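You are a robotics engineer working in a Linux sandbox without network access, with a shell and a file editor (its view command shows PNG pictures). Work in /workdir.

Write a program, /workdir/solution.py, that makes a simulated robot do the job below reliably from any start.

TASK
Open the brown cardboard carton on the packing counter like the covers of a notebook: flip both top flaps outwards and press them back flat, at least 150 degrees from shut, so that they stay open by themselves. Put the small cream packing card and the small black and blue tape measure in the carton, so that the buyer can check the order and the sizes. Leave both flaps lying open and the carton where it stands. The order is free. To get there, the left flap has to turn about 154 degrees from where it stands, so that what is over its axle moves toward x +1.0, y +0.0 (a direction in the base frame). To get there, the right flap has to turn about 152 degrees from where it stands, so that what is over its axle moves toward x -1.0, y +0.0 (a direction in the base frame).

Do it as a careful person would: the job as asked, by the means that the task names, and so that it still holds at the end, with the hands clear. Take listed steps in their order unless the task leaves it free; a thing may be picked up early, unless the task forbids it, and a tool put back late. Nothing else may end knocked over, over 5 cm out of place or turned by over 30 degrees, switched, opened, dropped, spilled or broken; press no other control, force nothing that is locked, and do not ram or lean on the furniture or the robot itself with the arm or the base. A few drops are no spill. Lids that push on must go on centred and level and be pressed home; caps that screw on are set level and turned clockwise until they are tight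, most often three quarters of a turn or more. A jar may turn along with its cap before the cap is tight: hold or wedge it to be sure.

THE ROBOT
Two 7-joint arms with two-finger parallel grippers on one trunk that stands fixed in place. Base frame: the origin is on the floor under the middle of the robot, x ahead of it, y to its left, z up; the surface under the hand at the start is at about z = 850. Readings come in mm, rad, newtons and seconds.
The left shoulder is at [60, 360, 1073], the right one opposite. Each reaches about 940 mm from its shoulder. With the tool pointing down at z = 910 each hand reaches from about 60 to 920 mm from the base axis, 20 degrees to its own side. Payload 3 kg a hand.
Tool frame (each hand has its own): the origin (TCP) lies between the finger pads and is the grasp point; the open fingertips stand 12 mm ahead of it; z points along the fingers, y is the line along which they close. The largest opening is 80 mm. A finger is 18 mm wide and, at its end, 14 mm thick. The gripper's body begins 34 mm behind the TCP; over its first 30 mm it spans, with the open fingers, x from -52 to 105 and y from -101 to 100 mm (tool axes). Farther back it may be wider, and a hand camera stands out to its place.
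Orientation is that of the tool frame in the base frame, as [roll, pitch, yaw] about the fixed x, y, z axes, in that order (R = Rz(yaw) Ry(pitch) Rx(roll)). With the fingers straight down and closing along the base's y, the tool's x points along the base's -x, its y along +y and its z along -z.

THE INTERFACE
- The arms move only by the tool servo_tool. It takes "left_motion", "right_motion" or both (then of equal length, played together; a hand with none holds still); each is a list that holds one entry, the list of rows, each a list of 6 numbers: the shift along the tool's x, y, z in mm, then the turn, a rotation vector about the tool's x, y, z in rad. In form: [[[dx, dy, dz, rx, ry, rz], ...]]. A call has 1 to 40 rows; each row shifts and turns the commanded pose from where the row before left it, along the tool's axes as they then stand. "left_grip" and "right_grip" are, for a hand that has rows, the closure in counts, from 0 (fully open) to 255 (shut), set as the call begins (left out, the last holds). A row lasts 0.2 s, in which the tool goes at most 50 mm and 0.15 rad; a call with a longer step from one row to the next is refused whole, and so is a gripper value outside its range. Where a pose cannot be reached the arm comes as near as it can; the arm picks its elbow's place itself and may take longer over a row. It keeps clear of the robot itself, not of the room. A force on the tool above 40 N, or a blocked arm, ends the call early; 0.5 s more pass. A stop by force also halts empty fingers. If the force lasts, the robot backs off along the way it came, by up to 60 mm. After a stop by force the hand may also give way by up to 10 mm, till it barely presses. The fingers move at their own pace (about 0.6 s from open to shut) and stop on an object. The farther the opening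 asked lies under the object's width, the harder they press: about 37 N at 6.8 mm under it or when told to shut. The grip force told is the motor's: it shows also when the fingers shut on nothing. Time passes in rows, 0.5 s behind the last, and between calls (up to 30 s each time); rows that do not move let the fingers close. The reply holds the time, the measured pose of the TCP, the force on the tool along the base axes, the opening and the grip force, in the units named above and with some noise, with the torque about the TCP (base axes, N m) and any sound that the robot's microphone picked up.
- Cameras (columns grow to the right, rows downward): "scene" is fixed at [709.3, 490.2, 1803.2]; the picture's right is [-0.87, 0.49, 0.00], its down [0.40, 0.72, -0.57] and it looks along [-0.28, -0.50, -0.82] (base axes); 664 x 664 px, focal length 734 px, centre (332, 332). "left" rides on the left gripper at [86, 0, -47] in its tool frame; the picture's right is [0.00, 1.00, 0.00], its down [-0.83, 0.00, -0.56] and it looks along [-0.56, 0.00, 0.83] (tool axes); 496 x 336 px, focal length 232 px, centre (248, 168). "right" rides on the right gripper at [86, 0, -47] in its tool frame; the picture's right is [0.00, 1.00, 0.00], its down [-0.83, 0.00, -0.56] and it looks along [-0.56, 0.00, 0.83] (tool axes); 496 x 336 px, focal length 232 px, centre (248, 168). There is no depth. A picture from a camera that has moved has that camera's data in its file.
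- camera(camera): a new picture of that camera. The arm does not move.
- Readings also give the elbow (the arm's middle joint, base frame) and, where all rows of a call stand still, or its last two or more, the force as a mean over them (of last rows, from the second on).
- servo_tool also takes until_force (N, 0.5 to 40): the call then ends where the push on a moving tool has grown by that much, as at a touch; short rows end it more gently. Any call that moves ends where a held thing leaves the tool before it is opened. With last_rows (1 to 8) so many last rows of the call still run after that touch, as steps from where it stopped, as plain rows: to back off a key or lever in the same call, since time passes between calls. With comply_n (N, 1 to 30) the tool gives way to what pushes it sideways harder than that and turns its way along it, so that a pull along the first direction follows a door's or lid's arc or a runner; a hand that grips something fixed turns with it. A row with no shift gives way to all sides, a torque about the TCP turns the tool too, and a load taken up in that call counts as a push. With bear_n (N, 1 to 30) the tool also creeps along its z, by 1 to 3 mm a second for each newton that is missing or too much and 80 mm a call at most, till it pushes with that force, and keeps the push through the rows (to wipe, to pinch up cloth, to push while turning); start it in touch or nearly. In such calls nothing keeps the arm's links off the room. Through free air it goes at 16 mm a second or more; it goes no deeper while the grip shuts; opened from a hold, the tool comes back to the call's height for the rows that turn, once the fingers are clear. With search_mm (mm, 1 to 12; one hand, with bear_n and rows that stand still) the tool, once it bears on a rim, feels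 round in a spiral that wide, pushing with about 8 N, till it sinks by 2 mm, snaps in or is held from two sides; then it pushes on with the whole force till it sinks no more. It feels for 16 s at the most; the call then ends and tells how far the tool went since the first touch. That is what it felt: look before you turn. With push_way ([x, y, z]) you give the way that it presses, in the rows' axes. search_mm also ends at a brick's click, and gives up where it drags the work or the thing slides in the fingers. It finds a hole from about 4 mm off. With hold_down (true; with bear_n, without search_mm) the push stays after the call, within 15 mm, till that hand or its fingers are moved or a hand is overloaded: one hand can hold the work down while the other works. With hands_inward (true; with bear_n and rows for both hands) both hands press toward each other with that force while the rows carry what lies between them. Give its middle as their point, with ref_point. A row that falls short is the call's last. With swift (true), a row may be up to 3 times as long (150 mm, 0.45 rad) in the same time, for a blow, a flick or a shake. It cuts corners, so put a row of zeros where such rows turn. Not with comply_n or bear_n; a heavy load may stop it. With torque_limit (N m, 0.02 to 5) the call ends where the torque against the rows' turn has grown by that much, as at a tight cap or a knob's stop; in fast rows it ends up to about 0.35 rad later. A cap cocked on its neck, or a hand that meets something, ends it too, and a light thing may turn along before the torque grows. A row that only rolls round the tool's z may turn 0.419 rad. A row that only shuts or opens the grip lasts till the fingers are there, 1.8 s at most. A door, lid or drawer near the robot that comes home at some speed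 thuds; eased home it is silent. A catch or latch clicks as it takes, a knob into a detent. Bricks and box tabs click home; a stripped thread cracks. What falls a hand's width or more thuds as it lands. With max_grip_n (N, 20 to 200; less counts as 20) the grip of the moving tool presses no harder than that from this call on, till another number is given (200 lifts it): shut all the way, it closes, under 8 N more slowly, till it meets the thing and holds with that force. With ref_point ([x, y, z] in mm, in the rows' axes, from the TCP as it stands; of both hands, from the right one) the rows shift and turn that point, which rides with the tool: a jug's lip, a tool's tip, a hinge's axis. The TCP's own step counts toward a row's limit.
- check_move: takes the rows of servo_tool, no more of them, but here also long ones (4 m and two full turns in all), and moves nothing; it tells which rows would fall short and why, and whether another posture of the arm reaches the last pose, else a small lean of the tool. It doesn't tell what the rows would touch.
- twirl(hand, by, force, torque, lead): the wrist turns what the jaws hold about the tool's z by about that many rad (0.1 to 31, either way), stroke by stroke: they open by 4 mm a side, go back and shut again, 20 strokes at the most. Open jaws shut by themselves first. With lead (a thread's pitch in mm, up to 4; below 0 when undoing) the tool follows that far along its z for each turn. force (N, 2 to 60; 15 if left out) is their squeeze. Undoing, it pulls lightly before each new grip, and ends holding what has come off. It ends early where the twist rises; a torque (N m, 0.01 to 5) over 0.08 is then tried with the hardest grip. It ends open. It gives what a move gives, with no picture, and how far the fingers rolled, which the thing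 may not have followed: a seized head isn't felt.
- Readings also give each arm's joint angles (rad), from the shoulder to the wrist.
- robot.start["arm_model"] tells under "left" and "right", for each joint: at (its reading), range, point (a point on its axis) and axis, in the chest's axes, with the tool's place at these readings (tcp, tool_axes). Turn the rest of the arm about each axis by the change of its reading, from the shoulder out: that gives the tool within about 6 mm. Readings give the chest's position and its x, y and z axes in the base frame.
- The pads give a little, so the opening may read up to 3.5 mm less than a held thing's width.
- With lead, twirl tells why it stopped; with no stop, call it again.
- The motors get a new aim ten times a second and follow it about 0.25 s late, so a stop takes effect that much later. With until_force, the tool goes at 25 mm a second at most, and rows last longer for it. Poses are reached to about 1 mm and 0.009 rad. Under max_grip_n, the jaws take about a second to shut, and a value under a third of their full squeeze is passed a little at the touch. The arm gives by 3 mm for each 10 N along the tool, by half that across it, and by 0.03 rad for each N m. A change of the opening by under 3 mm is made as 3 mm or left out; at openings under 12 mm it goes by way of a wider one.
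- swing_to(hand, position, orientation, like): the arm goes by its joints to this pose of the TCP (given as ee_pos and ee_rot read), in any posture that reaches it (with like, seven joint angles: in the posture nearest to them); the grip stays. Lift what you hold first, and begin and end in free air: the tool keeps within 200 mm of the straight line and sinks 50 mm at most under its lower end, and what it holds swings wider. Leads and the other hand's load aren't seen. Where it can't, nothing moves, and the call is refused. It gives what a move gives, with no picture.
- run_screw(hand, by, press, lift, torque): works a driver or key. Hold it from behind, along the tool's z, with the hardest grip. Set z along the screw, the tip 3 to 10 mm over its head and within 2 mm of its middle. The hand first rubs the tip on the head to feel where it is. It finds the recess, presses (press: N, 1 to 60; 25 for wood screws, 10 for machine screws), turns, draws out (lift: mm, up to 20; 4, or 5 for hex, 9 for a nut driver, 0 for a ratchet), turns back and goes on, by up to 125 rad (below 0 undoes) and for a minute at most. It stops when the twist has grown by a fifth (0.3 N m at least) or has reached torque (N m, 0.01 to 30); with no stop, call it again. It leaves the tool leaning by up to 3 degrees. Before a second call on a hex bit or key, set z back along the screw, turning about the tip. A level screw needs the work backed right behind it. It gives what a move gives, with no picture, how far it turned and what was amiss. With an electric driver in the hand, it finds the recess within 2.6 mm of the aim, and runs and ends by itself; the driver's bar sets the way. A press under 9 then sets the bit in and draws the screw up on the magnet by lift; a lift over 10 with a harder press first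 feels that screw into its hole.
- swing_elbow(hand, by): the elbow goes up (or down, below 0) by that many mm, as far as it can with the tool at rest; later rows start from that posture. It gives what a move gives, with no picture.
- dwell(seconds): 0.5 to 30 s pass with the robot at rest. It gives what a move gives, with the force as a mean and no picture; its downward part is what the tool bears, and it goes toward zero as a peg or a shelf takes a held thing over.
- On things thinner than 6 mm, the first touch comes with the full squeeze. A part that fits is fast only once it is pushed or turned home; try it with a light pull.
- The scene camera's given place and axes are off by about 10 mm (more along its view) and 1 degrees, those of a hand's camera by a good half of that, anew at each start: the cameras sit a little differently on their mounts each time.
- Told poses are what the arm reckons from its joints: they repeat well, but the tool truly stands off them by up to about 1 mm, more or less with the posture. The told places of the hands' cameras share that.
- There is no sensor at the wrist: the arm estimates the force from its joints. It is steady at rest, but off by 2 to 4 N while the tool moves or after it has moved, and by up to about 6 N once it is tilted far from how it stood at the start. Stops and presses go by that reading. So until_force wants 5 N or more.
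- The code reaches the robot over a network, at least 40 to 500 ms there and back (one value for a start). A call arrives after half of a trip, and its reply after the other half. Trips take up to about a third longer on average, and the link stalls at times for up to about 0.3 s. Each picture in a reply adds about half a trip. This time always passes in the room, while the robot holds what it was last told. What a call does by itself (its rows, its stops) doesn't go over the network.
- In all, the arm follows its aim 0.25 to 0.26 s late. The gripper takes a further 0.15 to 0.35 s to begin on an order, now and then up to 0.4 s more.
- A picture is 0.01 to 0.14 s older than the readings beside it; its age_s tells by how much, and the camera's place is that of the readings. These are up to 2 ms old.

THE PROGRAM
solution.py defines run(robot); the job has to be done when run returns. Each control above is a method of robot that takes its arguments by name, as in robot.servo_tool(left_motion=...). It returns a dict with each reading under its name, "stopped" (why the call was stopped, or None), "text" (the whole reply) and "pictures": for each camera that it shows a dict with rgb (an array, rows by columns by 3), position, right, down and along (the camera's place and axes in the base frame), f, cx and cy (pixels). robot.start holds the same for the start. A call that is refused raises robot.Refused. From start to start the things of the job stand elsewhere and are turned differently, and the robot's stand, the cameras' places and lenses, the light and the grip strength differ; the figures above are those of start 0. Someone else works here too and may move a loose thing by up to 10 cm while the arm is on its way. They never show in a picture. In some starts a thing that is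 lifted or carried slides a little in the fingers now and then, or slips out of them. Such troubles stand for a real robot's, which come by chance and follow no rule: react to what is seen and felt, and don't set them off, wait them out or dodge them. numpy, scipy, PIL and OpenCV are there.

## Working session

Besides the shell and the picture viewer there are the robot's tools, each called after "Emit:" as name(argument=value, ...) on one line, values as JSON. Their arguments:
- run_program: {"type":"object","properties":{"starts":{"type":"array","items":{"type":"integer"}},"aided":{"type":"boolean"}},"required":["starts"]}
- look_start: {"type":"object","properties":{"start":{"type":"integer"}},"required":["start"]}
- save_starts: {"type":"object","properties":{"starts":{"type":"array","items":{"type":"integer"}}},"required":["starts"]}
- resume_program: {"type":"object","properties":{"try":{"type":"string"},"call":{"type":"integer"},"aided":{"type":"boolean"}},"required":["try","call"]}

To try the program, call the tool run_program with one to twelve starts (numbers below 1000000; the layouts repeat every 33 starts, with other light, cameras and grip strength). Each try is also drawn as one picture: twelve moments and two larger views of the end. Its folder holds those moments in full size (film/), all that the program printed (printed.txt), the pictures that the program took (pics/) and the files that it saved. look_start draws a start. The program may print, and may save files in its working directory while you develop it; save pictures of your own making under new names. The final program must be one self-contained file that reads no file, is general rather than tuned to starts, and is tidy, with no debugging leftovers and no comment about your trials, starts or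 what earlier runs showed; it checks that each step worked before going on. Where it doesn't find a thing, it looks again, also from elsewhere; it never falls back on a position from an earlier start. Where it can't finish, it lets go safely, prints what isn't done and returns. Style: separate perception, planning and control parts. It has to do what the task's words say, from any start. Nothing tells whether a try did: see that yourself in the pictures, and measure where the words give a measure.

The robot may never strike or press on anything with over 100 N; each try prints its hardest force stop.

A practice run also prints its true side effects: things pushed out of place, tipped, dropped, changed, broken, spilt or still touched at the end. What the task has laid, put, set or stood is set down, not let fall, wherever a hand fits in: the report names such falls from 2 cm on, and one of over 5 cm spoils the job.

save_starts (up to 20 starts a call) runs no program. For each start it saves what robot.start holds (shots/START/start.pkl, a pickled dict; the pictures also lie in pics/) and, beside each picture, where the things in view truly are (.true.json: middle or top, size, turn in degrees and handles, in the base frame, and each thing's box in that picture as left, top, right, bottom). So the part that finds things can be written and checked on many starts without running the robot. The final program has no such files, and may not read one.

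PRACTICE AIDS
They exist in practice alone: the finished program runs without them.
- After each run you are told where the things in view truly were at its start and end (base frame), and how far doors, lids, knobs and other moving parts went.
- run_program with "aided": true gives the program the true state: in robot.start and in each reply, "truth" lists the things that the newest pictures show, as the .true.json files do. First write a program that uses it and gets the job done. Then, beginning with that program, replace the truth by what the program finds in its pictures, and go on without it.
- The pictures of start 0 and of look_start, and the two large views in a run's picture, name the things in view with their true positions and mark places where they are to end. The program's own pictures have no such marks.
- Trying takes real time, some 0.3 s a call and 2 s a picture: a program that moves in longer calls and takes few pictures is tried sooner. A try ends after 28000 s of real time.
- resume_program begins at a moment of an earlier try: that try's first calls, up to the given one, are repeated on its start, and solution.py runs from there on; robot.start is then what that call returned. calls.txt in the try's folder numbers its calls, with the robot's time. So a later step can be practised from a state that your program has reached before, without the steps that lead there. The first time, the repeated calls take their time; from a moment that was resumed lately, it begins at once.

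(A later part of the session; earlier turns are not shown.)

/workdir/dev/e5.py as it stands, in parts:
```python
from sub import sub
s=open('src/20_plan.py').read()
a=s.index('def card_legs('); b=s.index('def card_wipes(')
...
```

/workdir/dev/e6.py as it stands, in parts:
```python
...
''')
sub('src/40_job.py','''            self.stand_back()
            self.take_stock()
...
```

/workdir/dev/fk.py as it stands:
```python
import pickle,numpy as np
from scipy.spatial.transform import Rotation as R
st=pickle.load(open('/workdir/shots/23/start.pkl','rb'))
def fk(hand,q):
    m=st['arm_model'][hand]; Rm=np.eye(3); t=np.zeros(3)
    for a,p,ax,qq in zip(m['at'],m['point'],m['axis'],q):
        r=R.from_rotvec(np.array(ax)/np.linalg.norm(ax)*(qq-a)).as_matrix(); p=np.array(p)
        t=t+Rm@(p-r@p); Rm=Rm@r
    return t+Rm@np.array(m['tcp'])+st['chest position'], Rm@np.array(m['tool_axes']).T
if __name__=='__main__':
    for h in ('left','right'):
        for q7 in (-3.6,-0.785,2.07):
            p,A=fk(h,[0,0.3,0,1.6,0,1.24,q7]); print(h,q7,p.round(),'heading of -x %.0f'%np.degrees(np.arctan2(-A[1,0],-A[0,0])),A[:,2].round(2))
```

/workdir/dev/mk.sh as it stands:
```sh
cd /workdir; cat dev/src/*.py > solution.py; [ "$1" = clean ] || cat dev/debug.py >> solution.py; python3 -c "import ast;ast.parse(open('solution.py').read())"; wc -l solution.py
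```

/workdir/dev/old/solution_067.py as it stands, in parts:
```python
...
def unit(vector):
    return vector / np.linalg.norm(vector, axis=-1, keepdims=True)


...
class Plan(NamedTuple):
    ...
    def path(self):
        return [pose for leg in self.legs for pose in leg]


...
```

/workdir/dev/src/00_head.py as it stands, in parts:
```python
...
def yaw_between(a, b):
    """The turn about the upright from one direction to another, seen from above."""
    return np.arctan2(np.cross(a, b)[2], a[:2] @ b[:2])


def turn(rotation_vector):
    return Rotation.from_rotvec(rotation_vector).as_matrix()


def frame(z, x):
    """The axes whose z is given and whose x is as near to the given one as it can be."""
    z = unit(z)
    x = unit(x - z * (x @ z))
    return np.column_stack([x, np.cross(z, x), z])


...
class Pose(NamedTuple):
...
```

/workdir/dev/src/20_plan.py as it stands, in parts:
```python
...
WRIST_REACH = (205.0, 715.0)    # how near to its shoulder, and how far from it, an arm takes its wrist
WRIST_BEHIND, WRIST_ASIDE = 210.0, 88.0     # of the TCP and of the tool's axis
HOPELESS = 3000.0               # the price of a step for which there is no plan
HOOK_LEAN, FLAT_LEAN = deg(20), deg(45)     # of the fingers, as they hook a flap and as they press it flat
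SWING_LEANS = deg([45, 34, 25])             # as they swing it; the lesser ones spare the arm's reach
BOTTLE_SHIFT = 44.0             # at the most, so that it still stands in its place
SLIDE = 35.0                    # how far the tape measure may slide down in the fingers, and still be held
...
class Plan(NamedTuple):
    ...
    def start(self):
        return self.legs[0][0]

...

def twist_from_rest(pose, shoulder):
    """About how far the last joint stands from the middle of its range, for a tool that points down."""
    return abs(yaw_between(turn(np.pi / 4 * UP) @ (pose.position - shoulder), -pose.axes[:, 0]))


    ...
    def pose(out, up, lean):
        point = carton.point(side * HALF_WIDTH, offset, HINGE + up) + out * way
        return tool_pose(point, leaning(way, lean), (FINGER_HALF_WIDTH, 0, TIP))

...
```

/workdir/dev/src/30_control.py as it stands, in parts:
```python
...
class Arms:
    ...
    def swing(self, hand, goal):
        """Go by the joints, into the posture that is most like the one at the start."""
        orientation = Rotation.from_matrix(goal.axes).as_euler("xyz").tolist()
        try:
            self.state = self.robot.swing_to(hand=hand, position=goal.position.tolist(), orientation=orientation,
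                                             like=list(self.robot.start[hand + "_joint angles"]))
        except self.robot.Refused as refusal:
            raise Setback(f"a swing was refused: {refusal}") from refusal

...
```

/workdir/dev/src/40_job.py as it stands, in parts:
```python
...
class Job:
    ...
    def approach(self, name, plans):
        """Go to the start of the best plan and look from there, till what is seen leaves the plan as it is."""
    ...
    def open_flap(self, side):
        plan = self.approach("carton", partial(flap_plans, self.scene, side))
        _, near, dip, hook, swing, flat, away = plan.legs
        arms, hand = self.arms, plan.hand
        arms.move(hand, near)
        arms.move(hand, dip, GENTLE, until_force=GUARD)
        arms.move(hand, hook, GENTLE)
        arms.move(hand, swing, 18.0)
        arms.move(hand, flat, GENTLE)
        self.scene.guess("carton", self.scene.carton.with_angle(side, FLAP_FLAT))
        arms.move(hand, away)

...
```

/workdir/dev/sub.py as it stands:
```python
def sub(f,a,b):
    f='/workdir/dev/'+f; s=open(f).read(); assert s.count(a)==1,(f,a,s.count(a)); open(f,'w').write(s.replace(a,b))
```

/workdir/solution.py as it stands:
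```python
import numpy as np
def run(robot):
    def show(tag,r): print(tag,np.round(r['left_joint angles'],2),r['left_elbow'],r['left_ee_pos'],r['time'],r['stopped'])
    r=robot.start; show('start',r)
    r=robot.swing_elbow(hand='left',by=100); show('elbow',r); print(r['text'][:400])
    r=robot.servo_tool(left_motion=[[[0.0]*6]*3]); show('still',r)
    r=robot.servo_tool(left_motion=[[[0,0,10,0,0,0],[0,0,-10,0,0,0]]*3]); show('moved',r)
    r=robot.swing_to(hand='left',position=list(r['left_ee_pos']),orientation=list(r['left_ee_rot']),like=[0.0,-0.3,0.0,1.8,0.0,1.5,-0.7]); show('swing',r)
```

```bash
cd /workdir; cp dev/old/solution_067.py solution.py; cat > /tmp/tw.py <<'E'
import sys,re,glob,numpy as np
sys.path.insert(0,'/workdir/dev')
from fk import fk
UP=np.array([0,0,1.]); unit=lambda v:v/np.linalg.norm(v)
def yb(a,b): return np.arctan2(np.cross(a,b)[2],a[:2]@b[:2])
def crude(p,A,S):
    s=-np.sign(S[1]); c,si=np.cos(s*np.pi/4),np.sin(s*np.pi/4); r=p-S
    return -s*yb(np.array([c*r[0]-si*r[1],si*r[0]+c*r[1],0]),-A[:,0])
def nat(p,A,S):
    z=A[:,2]; hub=p-210*z-S; f=hub
    for _ in range(4):
        u=unit(f-z*(f@z)); w=hub-88*u; d=np.linalg.norm(w); w/=d
        b=np.arccos(np.clip((d*d+393**2-327**2)/(2*d*393),-1,1))-np.radians(12.1)
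        f=np.cos(b)*w+np.sin(b)*unit(-UP+w*w[2])
    u=unit(f-z*(f@z)); a=np.arctan2(np.cross(u,-A[:,0])@-z,u@-A[:,0])*np.sign(S[1])+np.pi/4
    return (a+np.pi)%(2*np.pi)-np.pi, np.arccos(f@z), d
rows=[]
for f in sorted(glob.glob('/workdir/runs/0[5-7]*/log.txt')):
    step=''
    for l in open(f):
        if not l.startswith(' '): step=l.split()[0]
        m=re.match(r'\s+#\d+\s+[\d.]+ ([lr]) .* q \[(.*?)\] ez',l)
        if m:
            h='left' if m[1]=='l' else 'right'; q=np.array(m[2].split(),float); p,A=fk(h,q); S=np.array([60,360 if h=='left' else -360,1073.])
            if p[2]<1100: rows.append((f.split('/')[-2],step,h,q,crude(p,A,S),*nat(p,A,S),A[2,2]))
print(len(rows))
for step in ('open_flap','put_tape','put_card','shift_bottle'):
  for h in ('left','right'):
    r=[x for x in rows if x[1]==step and x[2]==h]
    if not r: continue
    t=np.array([x[3][6]+.785 for x in r]); w=lambda e:np.abs((e+np.pi)%(2*np.pi)-np.pi)
    c=w(np.array([x[4] for x in r])-t); n=w(np.array([x[5] for x in r])-t)
    print(step,h,len(r),'|twist| pct',np.percentile(np.abs(t),[50,90,99]).round(2),'crude err',np.percentile(c,[50,90,99]).round(2),'ik err',np.percentile(n,[50,90,99]).round(2))
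from collections import defaultdict
bad=defaultdict(list)
for x in rows:
    if abs(x[3][6]+.785)>2.5 or abs(x[3][0])>2.2 or x[3][5]<0.45: bad[(int(x[0].split('start')[1])%33,x[1],x[2])].append(x)
for k in sorted(bad):
    x=bad[k][-1]; print(k,len(bad[k]),len({y[0] for y in bad[k]}),x[0],x[3],'crude %.1f ik %.1f q6 %.1f d %.0f'%x[4:8])
E
python3 /tmp/tw.py
```

```text
3021
open_flap left 367 |twist| pct [1.28 1.78 2.39] crude err [0.19 0.53 0.94] ik err [0.11 0.25 0.48]
open_flap right 389 |twist| pct [1.21 2.18 2.42] crude err [0.4  0.73 1.11] ik err [0.21 0.34 0.52]
put_tape left 720 |twist| pct [1.28 2.58 2.87] crude err [0.22 0.56 0.8 ] ik err [0.1  0.31 0.75]
put_tape right 50 |twist| pct [0.38 2.32 2.42] crude err [0.14 0.3  0.33] ik err [0.09 0.16 0.16]
put_card right 1407 |twist| pct [0.78 1.58 2.08] crude err [0.21 1.26 1.78] ik err [0.09 0.38 0.77]
shift_bottle left 88 |twist| pct [1.11 1.61 1.92] crude err [1.23 1.94 2.13] ik err [1.28 2.05 2.12]
(0, 'open_flap', 'right') 2 2 062_start165 [ 0.8  0.7 -0.2  1.6 -0.9  0.4 -1.7] crude -1.7 ik -1.3 q6 0.7 d 595
(0, 'put_card', 'right') 2 1 062_start165 [ 0.5  0.1  0.1  2.5 -0.3  0.3 -2.3] crude -1.8 ik -1.7 q6 0.7 d 380
(0, 'put_tape', 'left') 5 1 058_start165 [ 1.3  0.2 -0.6  2.   0.4  0.9  2.1] crude -3.1 ik 3.1 q6 1.3 d 517
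(1, 'open_flap', 'right') 2 1 058_start166 [ 0.8  0.7 -0.2  1.5 -0.8  0.4 -1.8] crude -1.7 ik -1.3 q6 0.7 d 616
(1, 'put_card', 'right') 4 1 058_start166 [ 0.5 -0.1  0.1  2.5 -0.5  0.4 -2.1] crude -1.7 ik -1.5 q6 0.8 d 377
(2, 'open_flap', 'right') 2 1 051_start2 [ 0.7  0.6 -0.2  1.7 -1.   0.4 -1.6] crude -1.7 ik -1.2 q6 0.7 d 572
(3, 'open_flap', 'right') 2 1 051_start3 [ 0.6  0.8 -0.1  1.3 -0.8  0.4 -1.9] crude -1.7 ik -1.5 q6 0.7 d 649
(3, 'shift_bottle', 'left') 7 1 051_start3 [ 0.   0.7  0.2  1.4 -1.2 -0.  -2.1] crude -2.4 ik -2.3 q6 0.3 d 614
(4, 'open_flap', 'right') 2 1 051_start4 [ 0.8  0.6 -0.2  1.7 -1.   0.4 -1.7] crude -1.9 ik -1.3 q6 0.7 d 572
(5, 'open_flap', 'right') 21 3 062_start203 [ 0.7  0.6 -0.1  1.5  0.1  0.2 -3.2] crude -2.4 ik -2.3 q6 0.6 d 624
(5, 'put_card', 'right') 16 2 060_start203 [ 2.8 -1.1 -1.8  1.1 -0.9  1.9  0.2] crude 0.6 ik 0.6 q6 2.1 d 679
(6, 'put_card', 'right') 4 1 051_start6 [ 0.7  0.7 -0.4  1.2  0.7  0.9  1.9] crude 3.0 ik 3.0 q6 1.2 d 667
(6, 'put_tape', 'left') 5 1 051_start6 [ 0.1  0.1  0.5  2.1 -0.   1.   1.9] crude 2.7 ik 2.7 q6 1.4 d 496
(7, 'shift_bottle', 'left') 8 1 051_start7 [ 0.   0.6  0.1  1.6 -1.3 -0.1 -2. ] crude -2.4 ik -2.4 q6 0.2 d 566
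(9, 'open_flap', 'right') 3 1 051_start9 [ 0.9  0.7 -0.3  1.4 -0.5  0.4 -2.3] crude -2.0 ik -1.7 q6 0.8 d 638
(9, 'put_tape', 'left') 5 1 051_start9 [-1.3 -0.6  1.8  1.9  0.9  1.1  2. ] crude -2.9 ik -3.0 q6 1.3 d 530
(10, 'open_flap', 'right') 2 1 051_start10 [ 0.5  0.8 -0.1  1.3 -0.7  0.4 -2.1] crude -1.9 ik -1.6 q6 0.8 d 651
(10, 'shift_bottle', 'left') 6 1 051_start10 [-0.   0.8  0.3  1.3 -1.   0.1 -2.4] crude -2.4 ik -2.3 q6 0.4 d 640
(11, 'put_card', 'right') 3 1 058_start143 [ 0.  -0.2 -0.3  3.  -0.2  0.4 -0.1] crude 0.5 ik 0.6 q6 0.8 d 224
(12, 'put_tape', 'right') 2 1 051_start12 [ 0.6  0.1 -0.2  2.3  0.   0.4 -3.2] crude -2.4 ik -2.4 q6 0.8 d 440
(13, 'open_flap', 'right') 11 3 062_start211 [ 0.6  0.6 -0.   1.6 -0.7  0.3 -2.3] crude -2.1 ik -1.9 q6 0.7 d 598
(13, 'shift_bottle', 'left') 15 3 062_start211 [ 0.3  0.7 -0.2  1.4 -1.9 -0.2 -1.2] crude -2.3 ik -2.3 q6 0.2 d 565
(14, 'open_flap', 'right') 2 1 055_start113 [ 0.5  0.9 -0.   1.2 -0.6  0.3 -2.3] crude -2.0 ik -1.8 q6 0.7 d 665
(14, 'put_card', 'right') 8 1 055_start113 [ 0.7  0.4 -0.2  1.6  2.9 -0.6  0.5] crude -2.1 ik -1.9 q6 0.6 d 442
(15, 'open_flap', 'right') 10 2 069_start246 [ 0.7  0.2 -0.2  2.1 -1.1  0.4 -1.7] crude -1.9 ik -1.4 q6 0.7 d 473
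(15, 'put_card', 'right') 1 1 069_start246 [-1.   0.9  1.5  2.2 -2.8 -0.4 -2.7] crude 1.8 ik 1.0 q6 0.9 d 320
(16, 'open_flap', 'right') 2 1 055_start115 [ 0.7  0.7 -0.2  1.5 -0.9  0.4 -1.9] crude -2.0 ik -1.5 q6 0.7 d 614
(16, 'put_card', 'right') 4 1 055_start115 [ 0.4 -0.1  0.1  2.5 -0.4  0.4 -2.3] crude -1.9 ik -1.7 q6 0.8 d 379
(17, 'put_tape', 'left') 5 1 051_start17 [ 0.2  0.1  0.5  2.  -0.1  1.   1.9] crude 2.6 ik 2.6 q6 1.4 d 521
(18, 'open_flap', 'right') 2 1 055_start117 [ 0.5  0.7 -0.1  1.5 -0.9  0.4 -1.8] crude -1.8 ik -1.4 q6 0.7 d 614
(18, 'shift_bottle', 'left') 7 1 055_start117 [-0.   0.9  0.3  1.3 -1.1  0.  -2.3] crude -2.4 ik -2.5 q6 0.3 d 634
(19, 'open_flap', 'left') 2 1 055_start118 [ 0.3  0.8 -0.   1.4 -0.9  0.4 -1.9] crude -1.9 ik -1.5 q6 0.7 d 631
(19, 'put_tape', 'left') 5 1 055_start118 [ 0.9  0.8 -0.7  1.1  0.7  1.2  2.1] crude -3.1 ik -3.1 q6 1.5 d 680
(20, 'open_flap', 'right') 3 1 055_start119 [ 0.8  0.6 -0.1  1.5 -0.7  0.4 -2.2] crude -2.0 ik -1.7 q6 0.8 d 618
(20, 'put_card', 'right') 4 1 055_start119 [ 0.6 -0.1 -0.1  2.4 -0.3  0.2 -2.6] crude -2.0 ik -2.0 q6 0.6 d 409
(21, 'open_flap', 'right') 4 2 066_start219 [ 0.8  0.8 -0.2  1.5 -0.5  0.2 -2.3] crude -2.0 ik -1.7 q6 0.6 d 620
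(21, 'put_card', 'right') 8 2 066_start219 [ 0.3  0.   0.2  2.3 -0.1  0.2 -2.8] crude -2.0 ik -2.1 q6 0.6 d 440
(22, 'shift_bottle', 'left') 16 2 058_start154 [ 0.   0.6  0.1  1.6 -1.3 -0.1 -2. ] crude -2.4 ik -2.4 q6 0.2 d 566
(23, 'put_card', 'right') 7 1 071_start254 [-0.2 -0.2  0.1  2.7  0.1  0.4 -0.2] crude 0.7 ik 0.6 q6 0.8 d 321
(23, 'put_tape', 'left') 63 4 071_start320 [ 0.5  0.6 -0.3  1.4  0.9  0.8  1.9] crude -3.0 ik 3.0 q6 1.1 d 634
(24, 'put_card', 'right') 8 2 066_start222 [ 0.2 -0.1  0.3  2.4 -0.5  0.4 -2.1] crude -1.7 ik -1.5 q6 0.8 d 407
(24, 'shift_bottle', 'left') 6 2 066_start222 [ 0.4  0.5 -0.5  1.8 -1.2 -0.4 -1.9] crude -2.4 ik -2.5 q6 0.2 d 519
(25, 'put_card', 'right') 4 1 058_start157 [ 0.4  0.8 -0.3  1.   0.6  1.1  1.9] crude 2.9 ik 2.9 q6 1.4 d 692
(26, 'put_card', 'right') 2 1 055_start125 [ 0.9 -0.  -0.3  2.6 -0.4  0.3 -2.2] crude -1.8 ik -1.6 q6 0.7 d 348
(27, 'open_flap', 'right') 2 1 058_start159 [ 0.5  0.8 -0.2  1.4 -0.8  0.4 -1.9] crude -1.9 ik -1.4 q6 0.7 d 633
(27, 'shift_bottle', 'left') 5 1 058_start159 [-0.1  0.7  0.3  1.4 -1.2 -0.  -2.2] crude -2.5 ik -2.4 q6 0.3 d 614
(28, 'put_tape', 'left') 10 2 062_start160 [-1.7 -1.1  1.6  1.6  1.3  1.4  2.1] crude -2.8 ik -2.8 q6 1.3 d 590
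(28, 'shift_bottle', 'left') 11 2 062_start160 [-0.   0.5 -0.   1.6 -1.8 -0.2 -1.4] crude -2.3 ik -2.5 q6 0.2 d 531
(29, 'open_flap', 'right') 1 1 058_start161 [ 0.8  0.3 -0.2  2.  -1.3  0.4 -1.3] crude -1.6 ik -1.0 q6 0.6 d 493
(29, 'put_tape', 'left') 3 1 058_start161 [-0.   0.2  0.1  2.2  0.5  0.7  1.8] crude 3.0 ik 2.8 q6 1.1 d 464
(30, 'open_flap', 'right') 3 1 058_start162 [ 0.4  0.5 -0.1  1.7 -0.8  0.4 -2.1] crude -2.0 ik -1.7 q6 0.7 d 577
(30, 'shift_bottle', 'left') 7 1 058_start162 [ 0.   1.   0.4  1.1 -0.9  0.1 -2.5] crude -2.2 ik -2.4 q6 0.4 d 671
(31, 'put_tape', 'left') 10 1 051_start31 [-1.8 -1.2  1.5  1.5  0.9  1.8  2.1] crude -2.8 ik -2.8 q6 1.9 d 616
(32, 'open_flap', 'right') 2 1 058_start164 [ 0.9  0.5 -0.3  1.9 -1.1  0.3 -1.5] crude -1.7 ik -1.2 q6 0.6 d 523
```

```bash
cd /workdir/dev; cat > e1.py <<'E'
from sub import sub
import re
sub('src/20_plan.py','''WRIST_BEHIND, WRIST_ASIDE = 210.0, 88.0     # of the TCP and of the tool's axis
''','''WRIST_BEHIND, WRIST_ASIDE = 210.0, 88.0     # of the TCP and of the tool's axis
UPPER_ARM, FOREARM = 327.0, 393.0
FOREARM_KINK = deg(12)          # between the forearm's axis and the line from the elbow to the wrist
EASY_TWIST = deg(135)           # of the last joint, from the middle of its range; beyond it, the arm winds up to help
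''')
sub('src/20_plan.py','''def twist_from_rest(pose, shoulder):
    """About how far the last joint stands from the middle of its range, for a tool that points down."""
    return abs(yaw_between(turn(np.pi / 4 * UP) @ (pose.position - shoulder), -pose.axes[:, 0]))
''','''def twist_strain(pose, shoulder):
    """Grows with the last joint's twist, for an arm with its elbow up. The two arms are mirror images."""
    x, _, z = pose.axes.T
    forearm = hub = pose.position - WRIST_BEHIND * z - shoulder
    for _ in range(2):
        wrist = hub - WRIST_ASIDE * frame(z, forearm)[:, 0]
        span = np.linalg.norm(wrist)
        bend = np.arccos(min(1, (span ** 2 + FOREARM ** 2 - UPPER_ARM ** 2) / (2 * span * FOREARM))) - FOREARM_KINK
        forearm = frame(wrist, -UP) @ [np.sin(bend), 0, np.cos(bend)]
    middle = frame(z, forearm) @ unit(np.array([-1, -np.sign(shoulder[1]), 0]))
    twist = np.arccos(np.clip(x @ middle, -1, 1))
    return twist + 12 * max(0, twist - EASY_TWIST)
''')
s=open('src/20_plan.py').read().replace('twist_from_rest','twist_strain'); open('src/20_plan.py','w').write(s)
sub('src/30_control.py','''        """Go by the joints, into the posture that is most like the one at the start."""
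        orientation = Rotation.from_matrix(goal.axes).as_euler("xyz").tolist()
        try:
            self.state = self.robot.swing_to(hand=hand, position=goal.position.tolist(), orientation=orientation,
                                             like=list(self.robot.start[hand + "_joint angles"]))
''','''        """Go by the joints, into a posture like the one at the start, but with the last joint amid its range."""
        model, orientation = self.robot.start["arm_model"][hand], Rotation.from_matrix(goal.axes).as_euler("xyz")
        like = [float(angle) for angle in (*model["at"][:-1], np.mean(model["range"][-1]))]
        try:
            self.state = self.robot.swing_to(hand=hand, position=goal.position.tolist(),
                                             orientation=orientation.tolist(), like=like)
''')
sub('src/40_job.py','''        plan = self.approach("carton", partial(flap_plans, self.scene, side))
        _, near, dip''','''        try:
            plan = self.approach("carton", partial(flap_plans, self.scene, side))
        except Setback:
            self.tape_set_down = False      # if it waits on the shirts, it may be in the way there
            raise
        _, near, dip''')
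E
python3 e1.py; cd ..; cat > /tmp/tw2.py <<'E'
import glob,sys
exec(''.join(open(f).read() for f in sorted(glob.glob('/workdir/dev/src/[012]*.py'))))
src=open('/tmp/tw.py').read().split('rows=[]')[0].replace("UP=np.array([0,0,1.]); unit=lambda v:v/np.linalg.norm(v)","")
exec(src)
rng=np.random.default_rng(0); e=[]; import time; t0=time.time()
for i in range(600):
    h=['left','right'][i%2]; q=np.array([rng.uniform(-.3,.8),rng.uniform(-.2,.9),0,rng.uniform(1,2.4),rng.uniform(-.9,.9),rng.uniform(.7,1.9),rng.uniform(-3.1,1.5)])
    p,A=fk(h,q); e.append(twist_strain(Pose(p,A),np.array([60,360 if h=='left' else -360,1073.]))-abs(q[6]+.785))
print(np.percentile(np.abs(e),[50,90,99,100]))
E
python3 /tmp/tw2.py; sh dev/mk.sh; grep -n "twist_strain" solution.py
```

```text
[0.16990058 0.28109203 0.97969762 2.47908836]
2091 solution.py
1145:def twist_strain(pose, shoulder):
1261:            yield Plan(hand, legs, SHUT, cost + 30 * twist_strain(legs[0][0], scene.shoulders[hand]), room)
1278:            twist = twist_strain(grasp, scene.shoulders[hand])
1328:        cost = extra + 0.1 * grasp.distance(down) + 15 * twist_strain(down, scene.shoulders[pick.hand])
1340:        cost = extra + 0.2 * grasp.distance(down) + 15 * twist_strain(down, scene.shoulders[pick.hand])
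1504:            cost += 20 * twist_strain(down, scene.shoulders[hand])
1525:            yield Plan(hand, legs, SHUT, cost + 30 * twist_strain(track[0], scene.shoulders[hand]), room, goal)
```

```bash
cd /workdir; sed -i 's/(2 \* span \* FOREARM))) - FOREARM_KINK/(2 * span * FOREARM))) + FOREARM_KINK/' dev/src/20_plan.py; python3 /tmp/tw2.py; sed -i 's/,-1,1))-np.radians(12.1)/,-1,1))+np.radians(12.1)/' /tmp/tw.py; python3 /tmp/tw.py | head -7; sh dev/mk.sh
cat > dev/scan.py <<'E'
import sys,re,glob,numpy as np
for d in sorted(sum((glob.glob(f'/workdir/runs/{p}*') for p in sys.argv[1:]),[])):
    try: L=open(d+'/log.txt').read().split('\n')
    except OSError: continue
    step='';out=[];cur=None
    for l in L:
        if l and not l.startswith(' '):
            w=l.split(); step={'open_flap':'F','put_tape':'T','put_card':'C','wipe_card':'W','shift_bottle':'B'}.get(w[0])
            if step: cur=dict(n=step+(w[1] if step=='F' else ''),h='',chk=0,q1=0,q3=0,t=0,sb='',sw=0,room=99,cost=0); out.append(cur)
        if cur is None: continue
        m=re.match(r'\s+plan (\w).*cost (-?\d+) room (-?\d+)',l)
        if m: cur['h']=m[1]; cur['room']=min(cur['room'],int(m[3])); cur['cost']=max(cur['cost'],int(m[2]))
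        if l.strip().startswith('check'): cur['chk']+=1
        if 'SETBACK' in l: cur['sb']='!'+l.split('SETBACK')[1].strip()[:28]
        m=re.match(r'\s+#\d+\s+[\d.]+ ([lr]) (\d+) .* q \[(.*?)\] ez',l)
        if m:
            q=np.array(m[3].split(),float); cur['q1']=max(cur['q1'],abs(q[0])); cur['t']=max(cur['t'],abs(q[6]+.785)); cur['sw']+=m[2]=='0'
    s=int(d.split('start')[1])
    print(d.split('/')[-1],'L%d'%(s%33),' | '.join(f"{c['n']}{c['h']} c{c['cost']} r{c['room']}"+(f" chk{c['chk']}" if c['chk'] else '')+(f" q1={c['q1']}" if c['q1']>1.9 else '')+(f" tw={c['t']:.1f}" if c['t']>2.5 else '')+(f" sw{c['sw']}" if c['sw'] else '')+c['sb'] for c in out))
E
python3 dev/scan.py 071 069
```

```text
[0.01028134 0.02268761 0.03758579 0.04384713]
3021
open_flap left 367 |twist| pct [1.28 1.78 2.39] crude err [0.19 0.53 0.94] ik err [0.05 0.14 0.51]
open_flap right 389 |twist| pct [1.21 2.18 2.42] crude err [0.4  0.73 1.11] ik err [0.02 0.06 0.14]
put_tape left 720 |twist| pct [1.28 2.58 2.87] crude err [0.22 0.56 0.8 ] ik err [0.04 0.29 1.03]
put_tape right 50 |twist| pct [0.38 2.32 2.42] crude err [0.14 0.3  0.33] ik err [0.03 0.12 0.14]
put_card right 1407 |twist| pct [0.78 1.58 2.08] crude err [0.21 1.26 1.78] ik err [0.03 0.18 0.83]
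shift_bottle left 88 |twist| pct [1.11 1.61 1.92] crude err [1.23 1.94 2.13] ik err [1.21 2.09 2.16]
2091 solution.py
069_start246 L15 F1r c51 r40 | Tl c335 r13 | F-1l c11 r24 | Tr c88 r10 | Cr c204 r9 chk1 sw1
071_start254 L23 F1r c31 r40 | Tl c449 r39 chk19 q1=2.7 tw=2.8 sw2!there is no room for the han | Tl c449 r39 chk15 q1=2.5 tw=2.8 sw2!there is no room for the han | Tl c458 r36 | F-1r c82 r21 | Tl c212 r7 | Cr c27 r16!the card is not where it was | Cr c143 r9
071_start287 L23 F1r c31 r40 | Tl c445 r40 chk2 q1=2.1 tw=2.8 sw2!the left hand fell short | Tl c449 r28 chk33 q1=2.5 tw=2.8 sw2!there is no room for the han | Tl c1381 r36 chk9 q1=2.7 tw=2.8 sw2 | F-1 c0 r99 chk48 sw3!there is no room for the han | F-1 c0 r99 chk48 sw3!there is no room for the han | F-1 c0 r99 chk48 sw3!there is no room for the han | F-1 c0 r99 chk48 sw3!there is no room for the han | C c0 r99 sw3!the carton is not open | C c0 r99 sw3!the carton is not open | C c0 r99 sw3!the carton is not open | C c0 r99 sw3!the carton is not open | F-1 c0 r99 chk48 sw3!there is no room for the han | F-1 c0 r99 chk48 sw3!there is no room for the han | F-1 c0 r99 chk48 sw3!there is no room for the han | F-1 c0 r99 chk48 sw3!there is no room for the han | C c0 r99 sw3!the carton is not open | C c0 r99 sw3!the carton is not open | C c0 r99 sw3!the carton is not open | C c0 r99 sw3!the carton is not open
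071_start320 L23 F1r c31 r40 | Tl c449 r26 chk3 tw=2.8 | F-1r c82 r22 | Tl c210 r7 | Cr c145 r7
```

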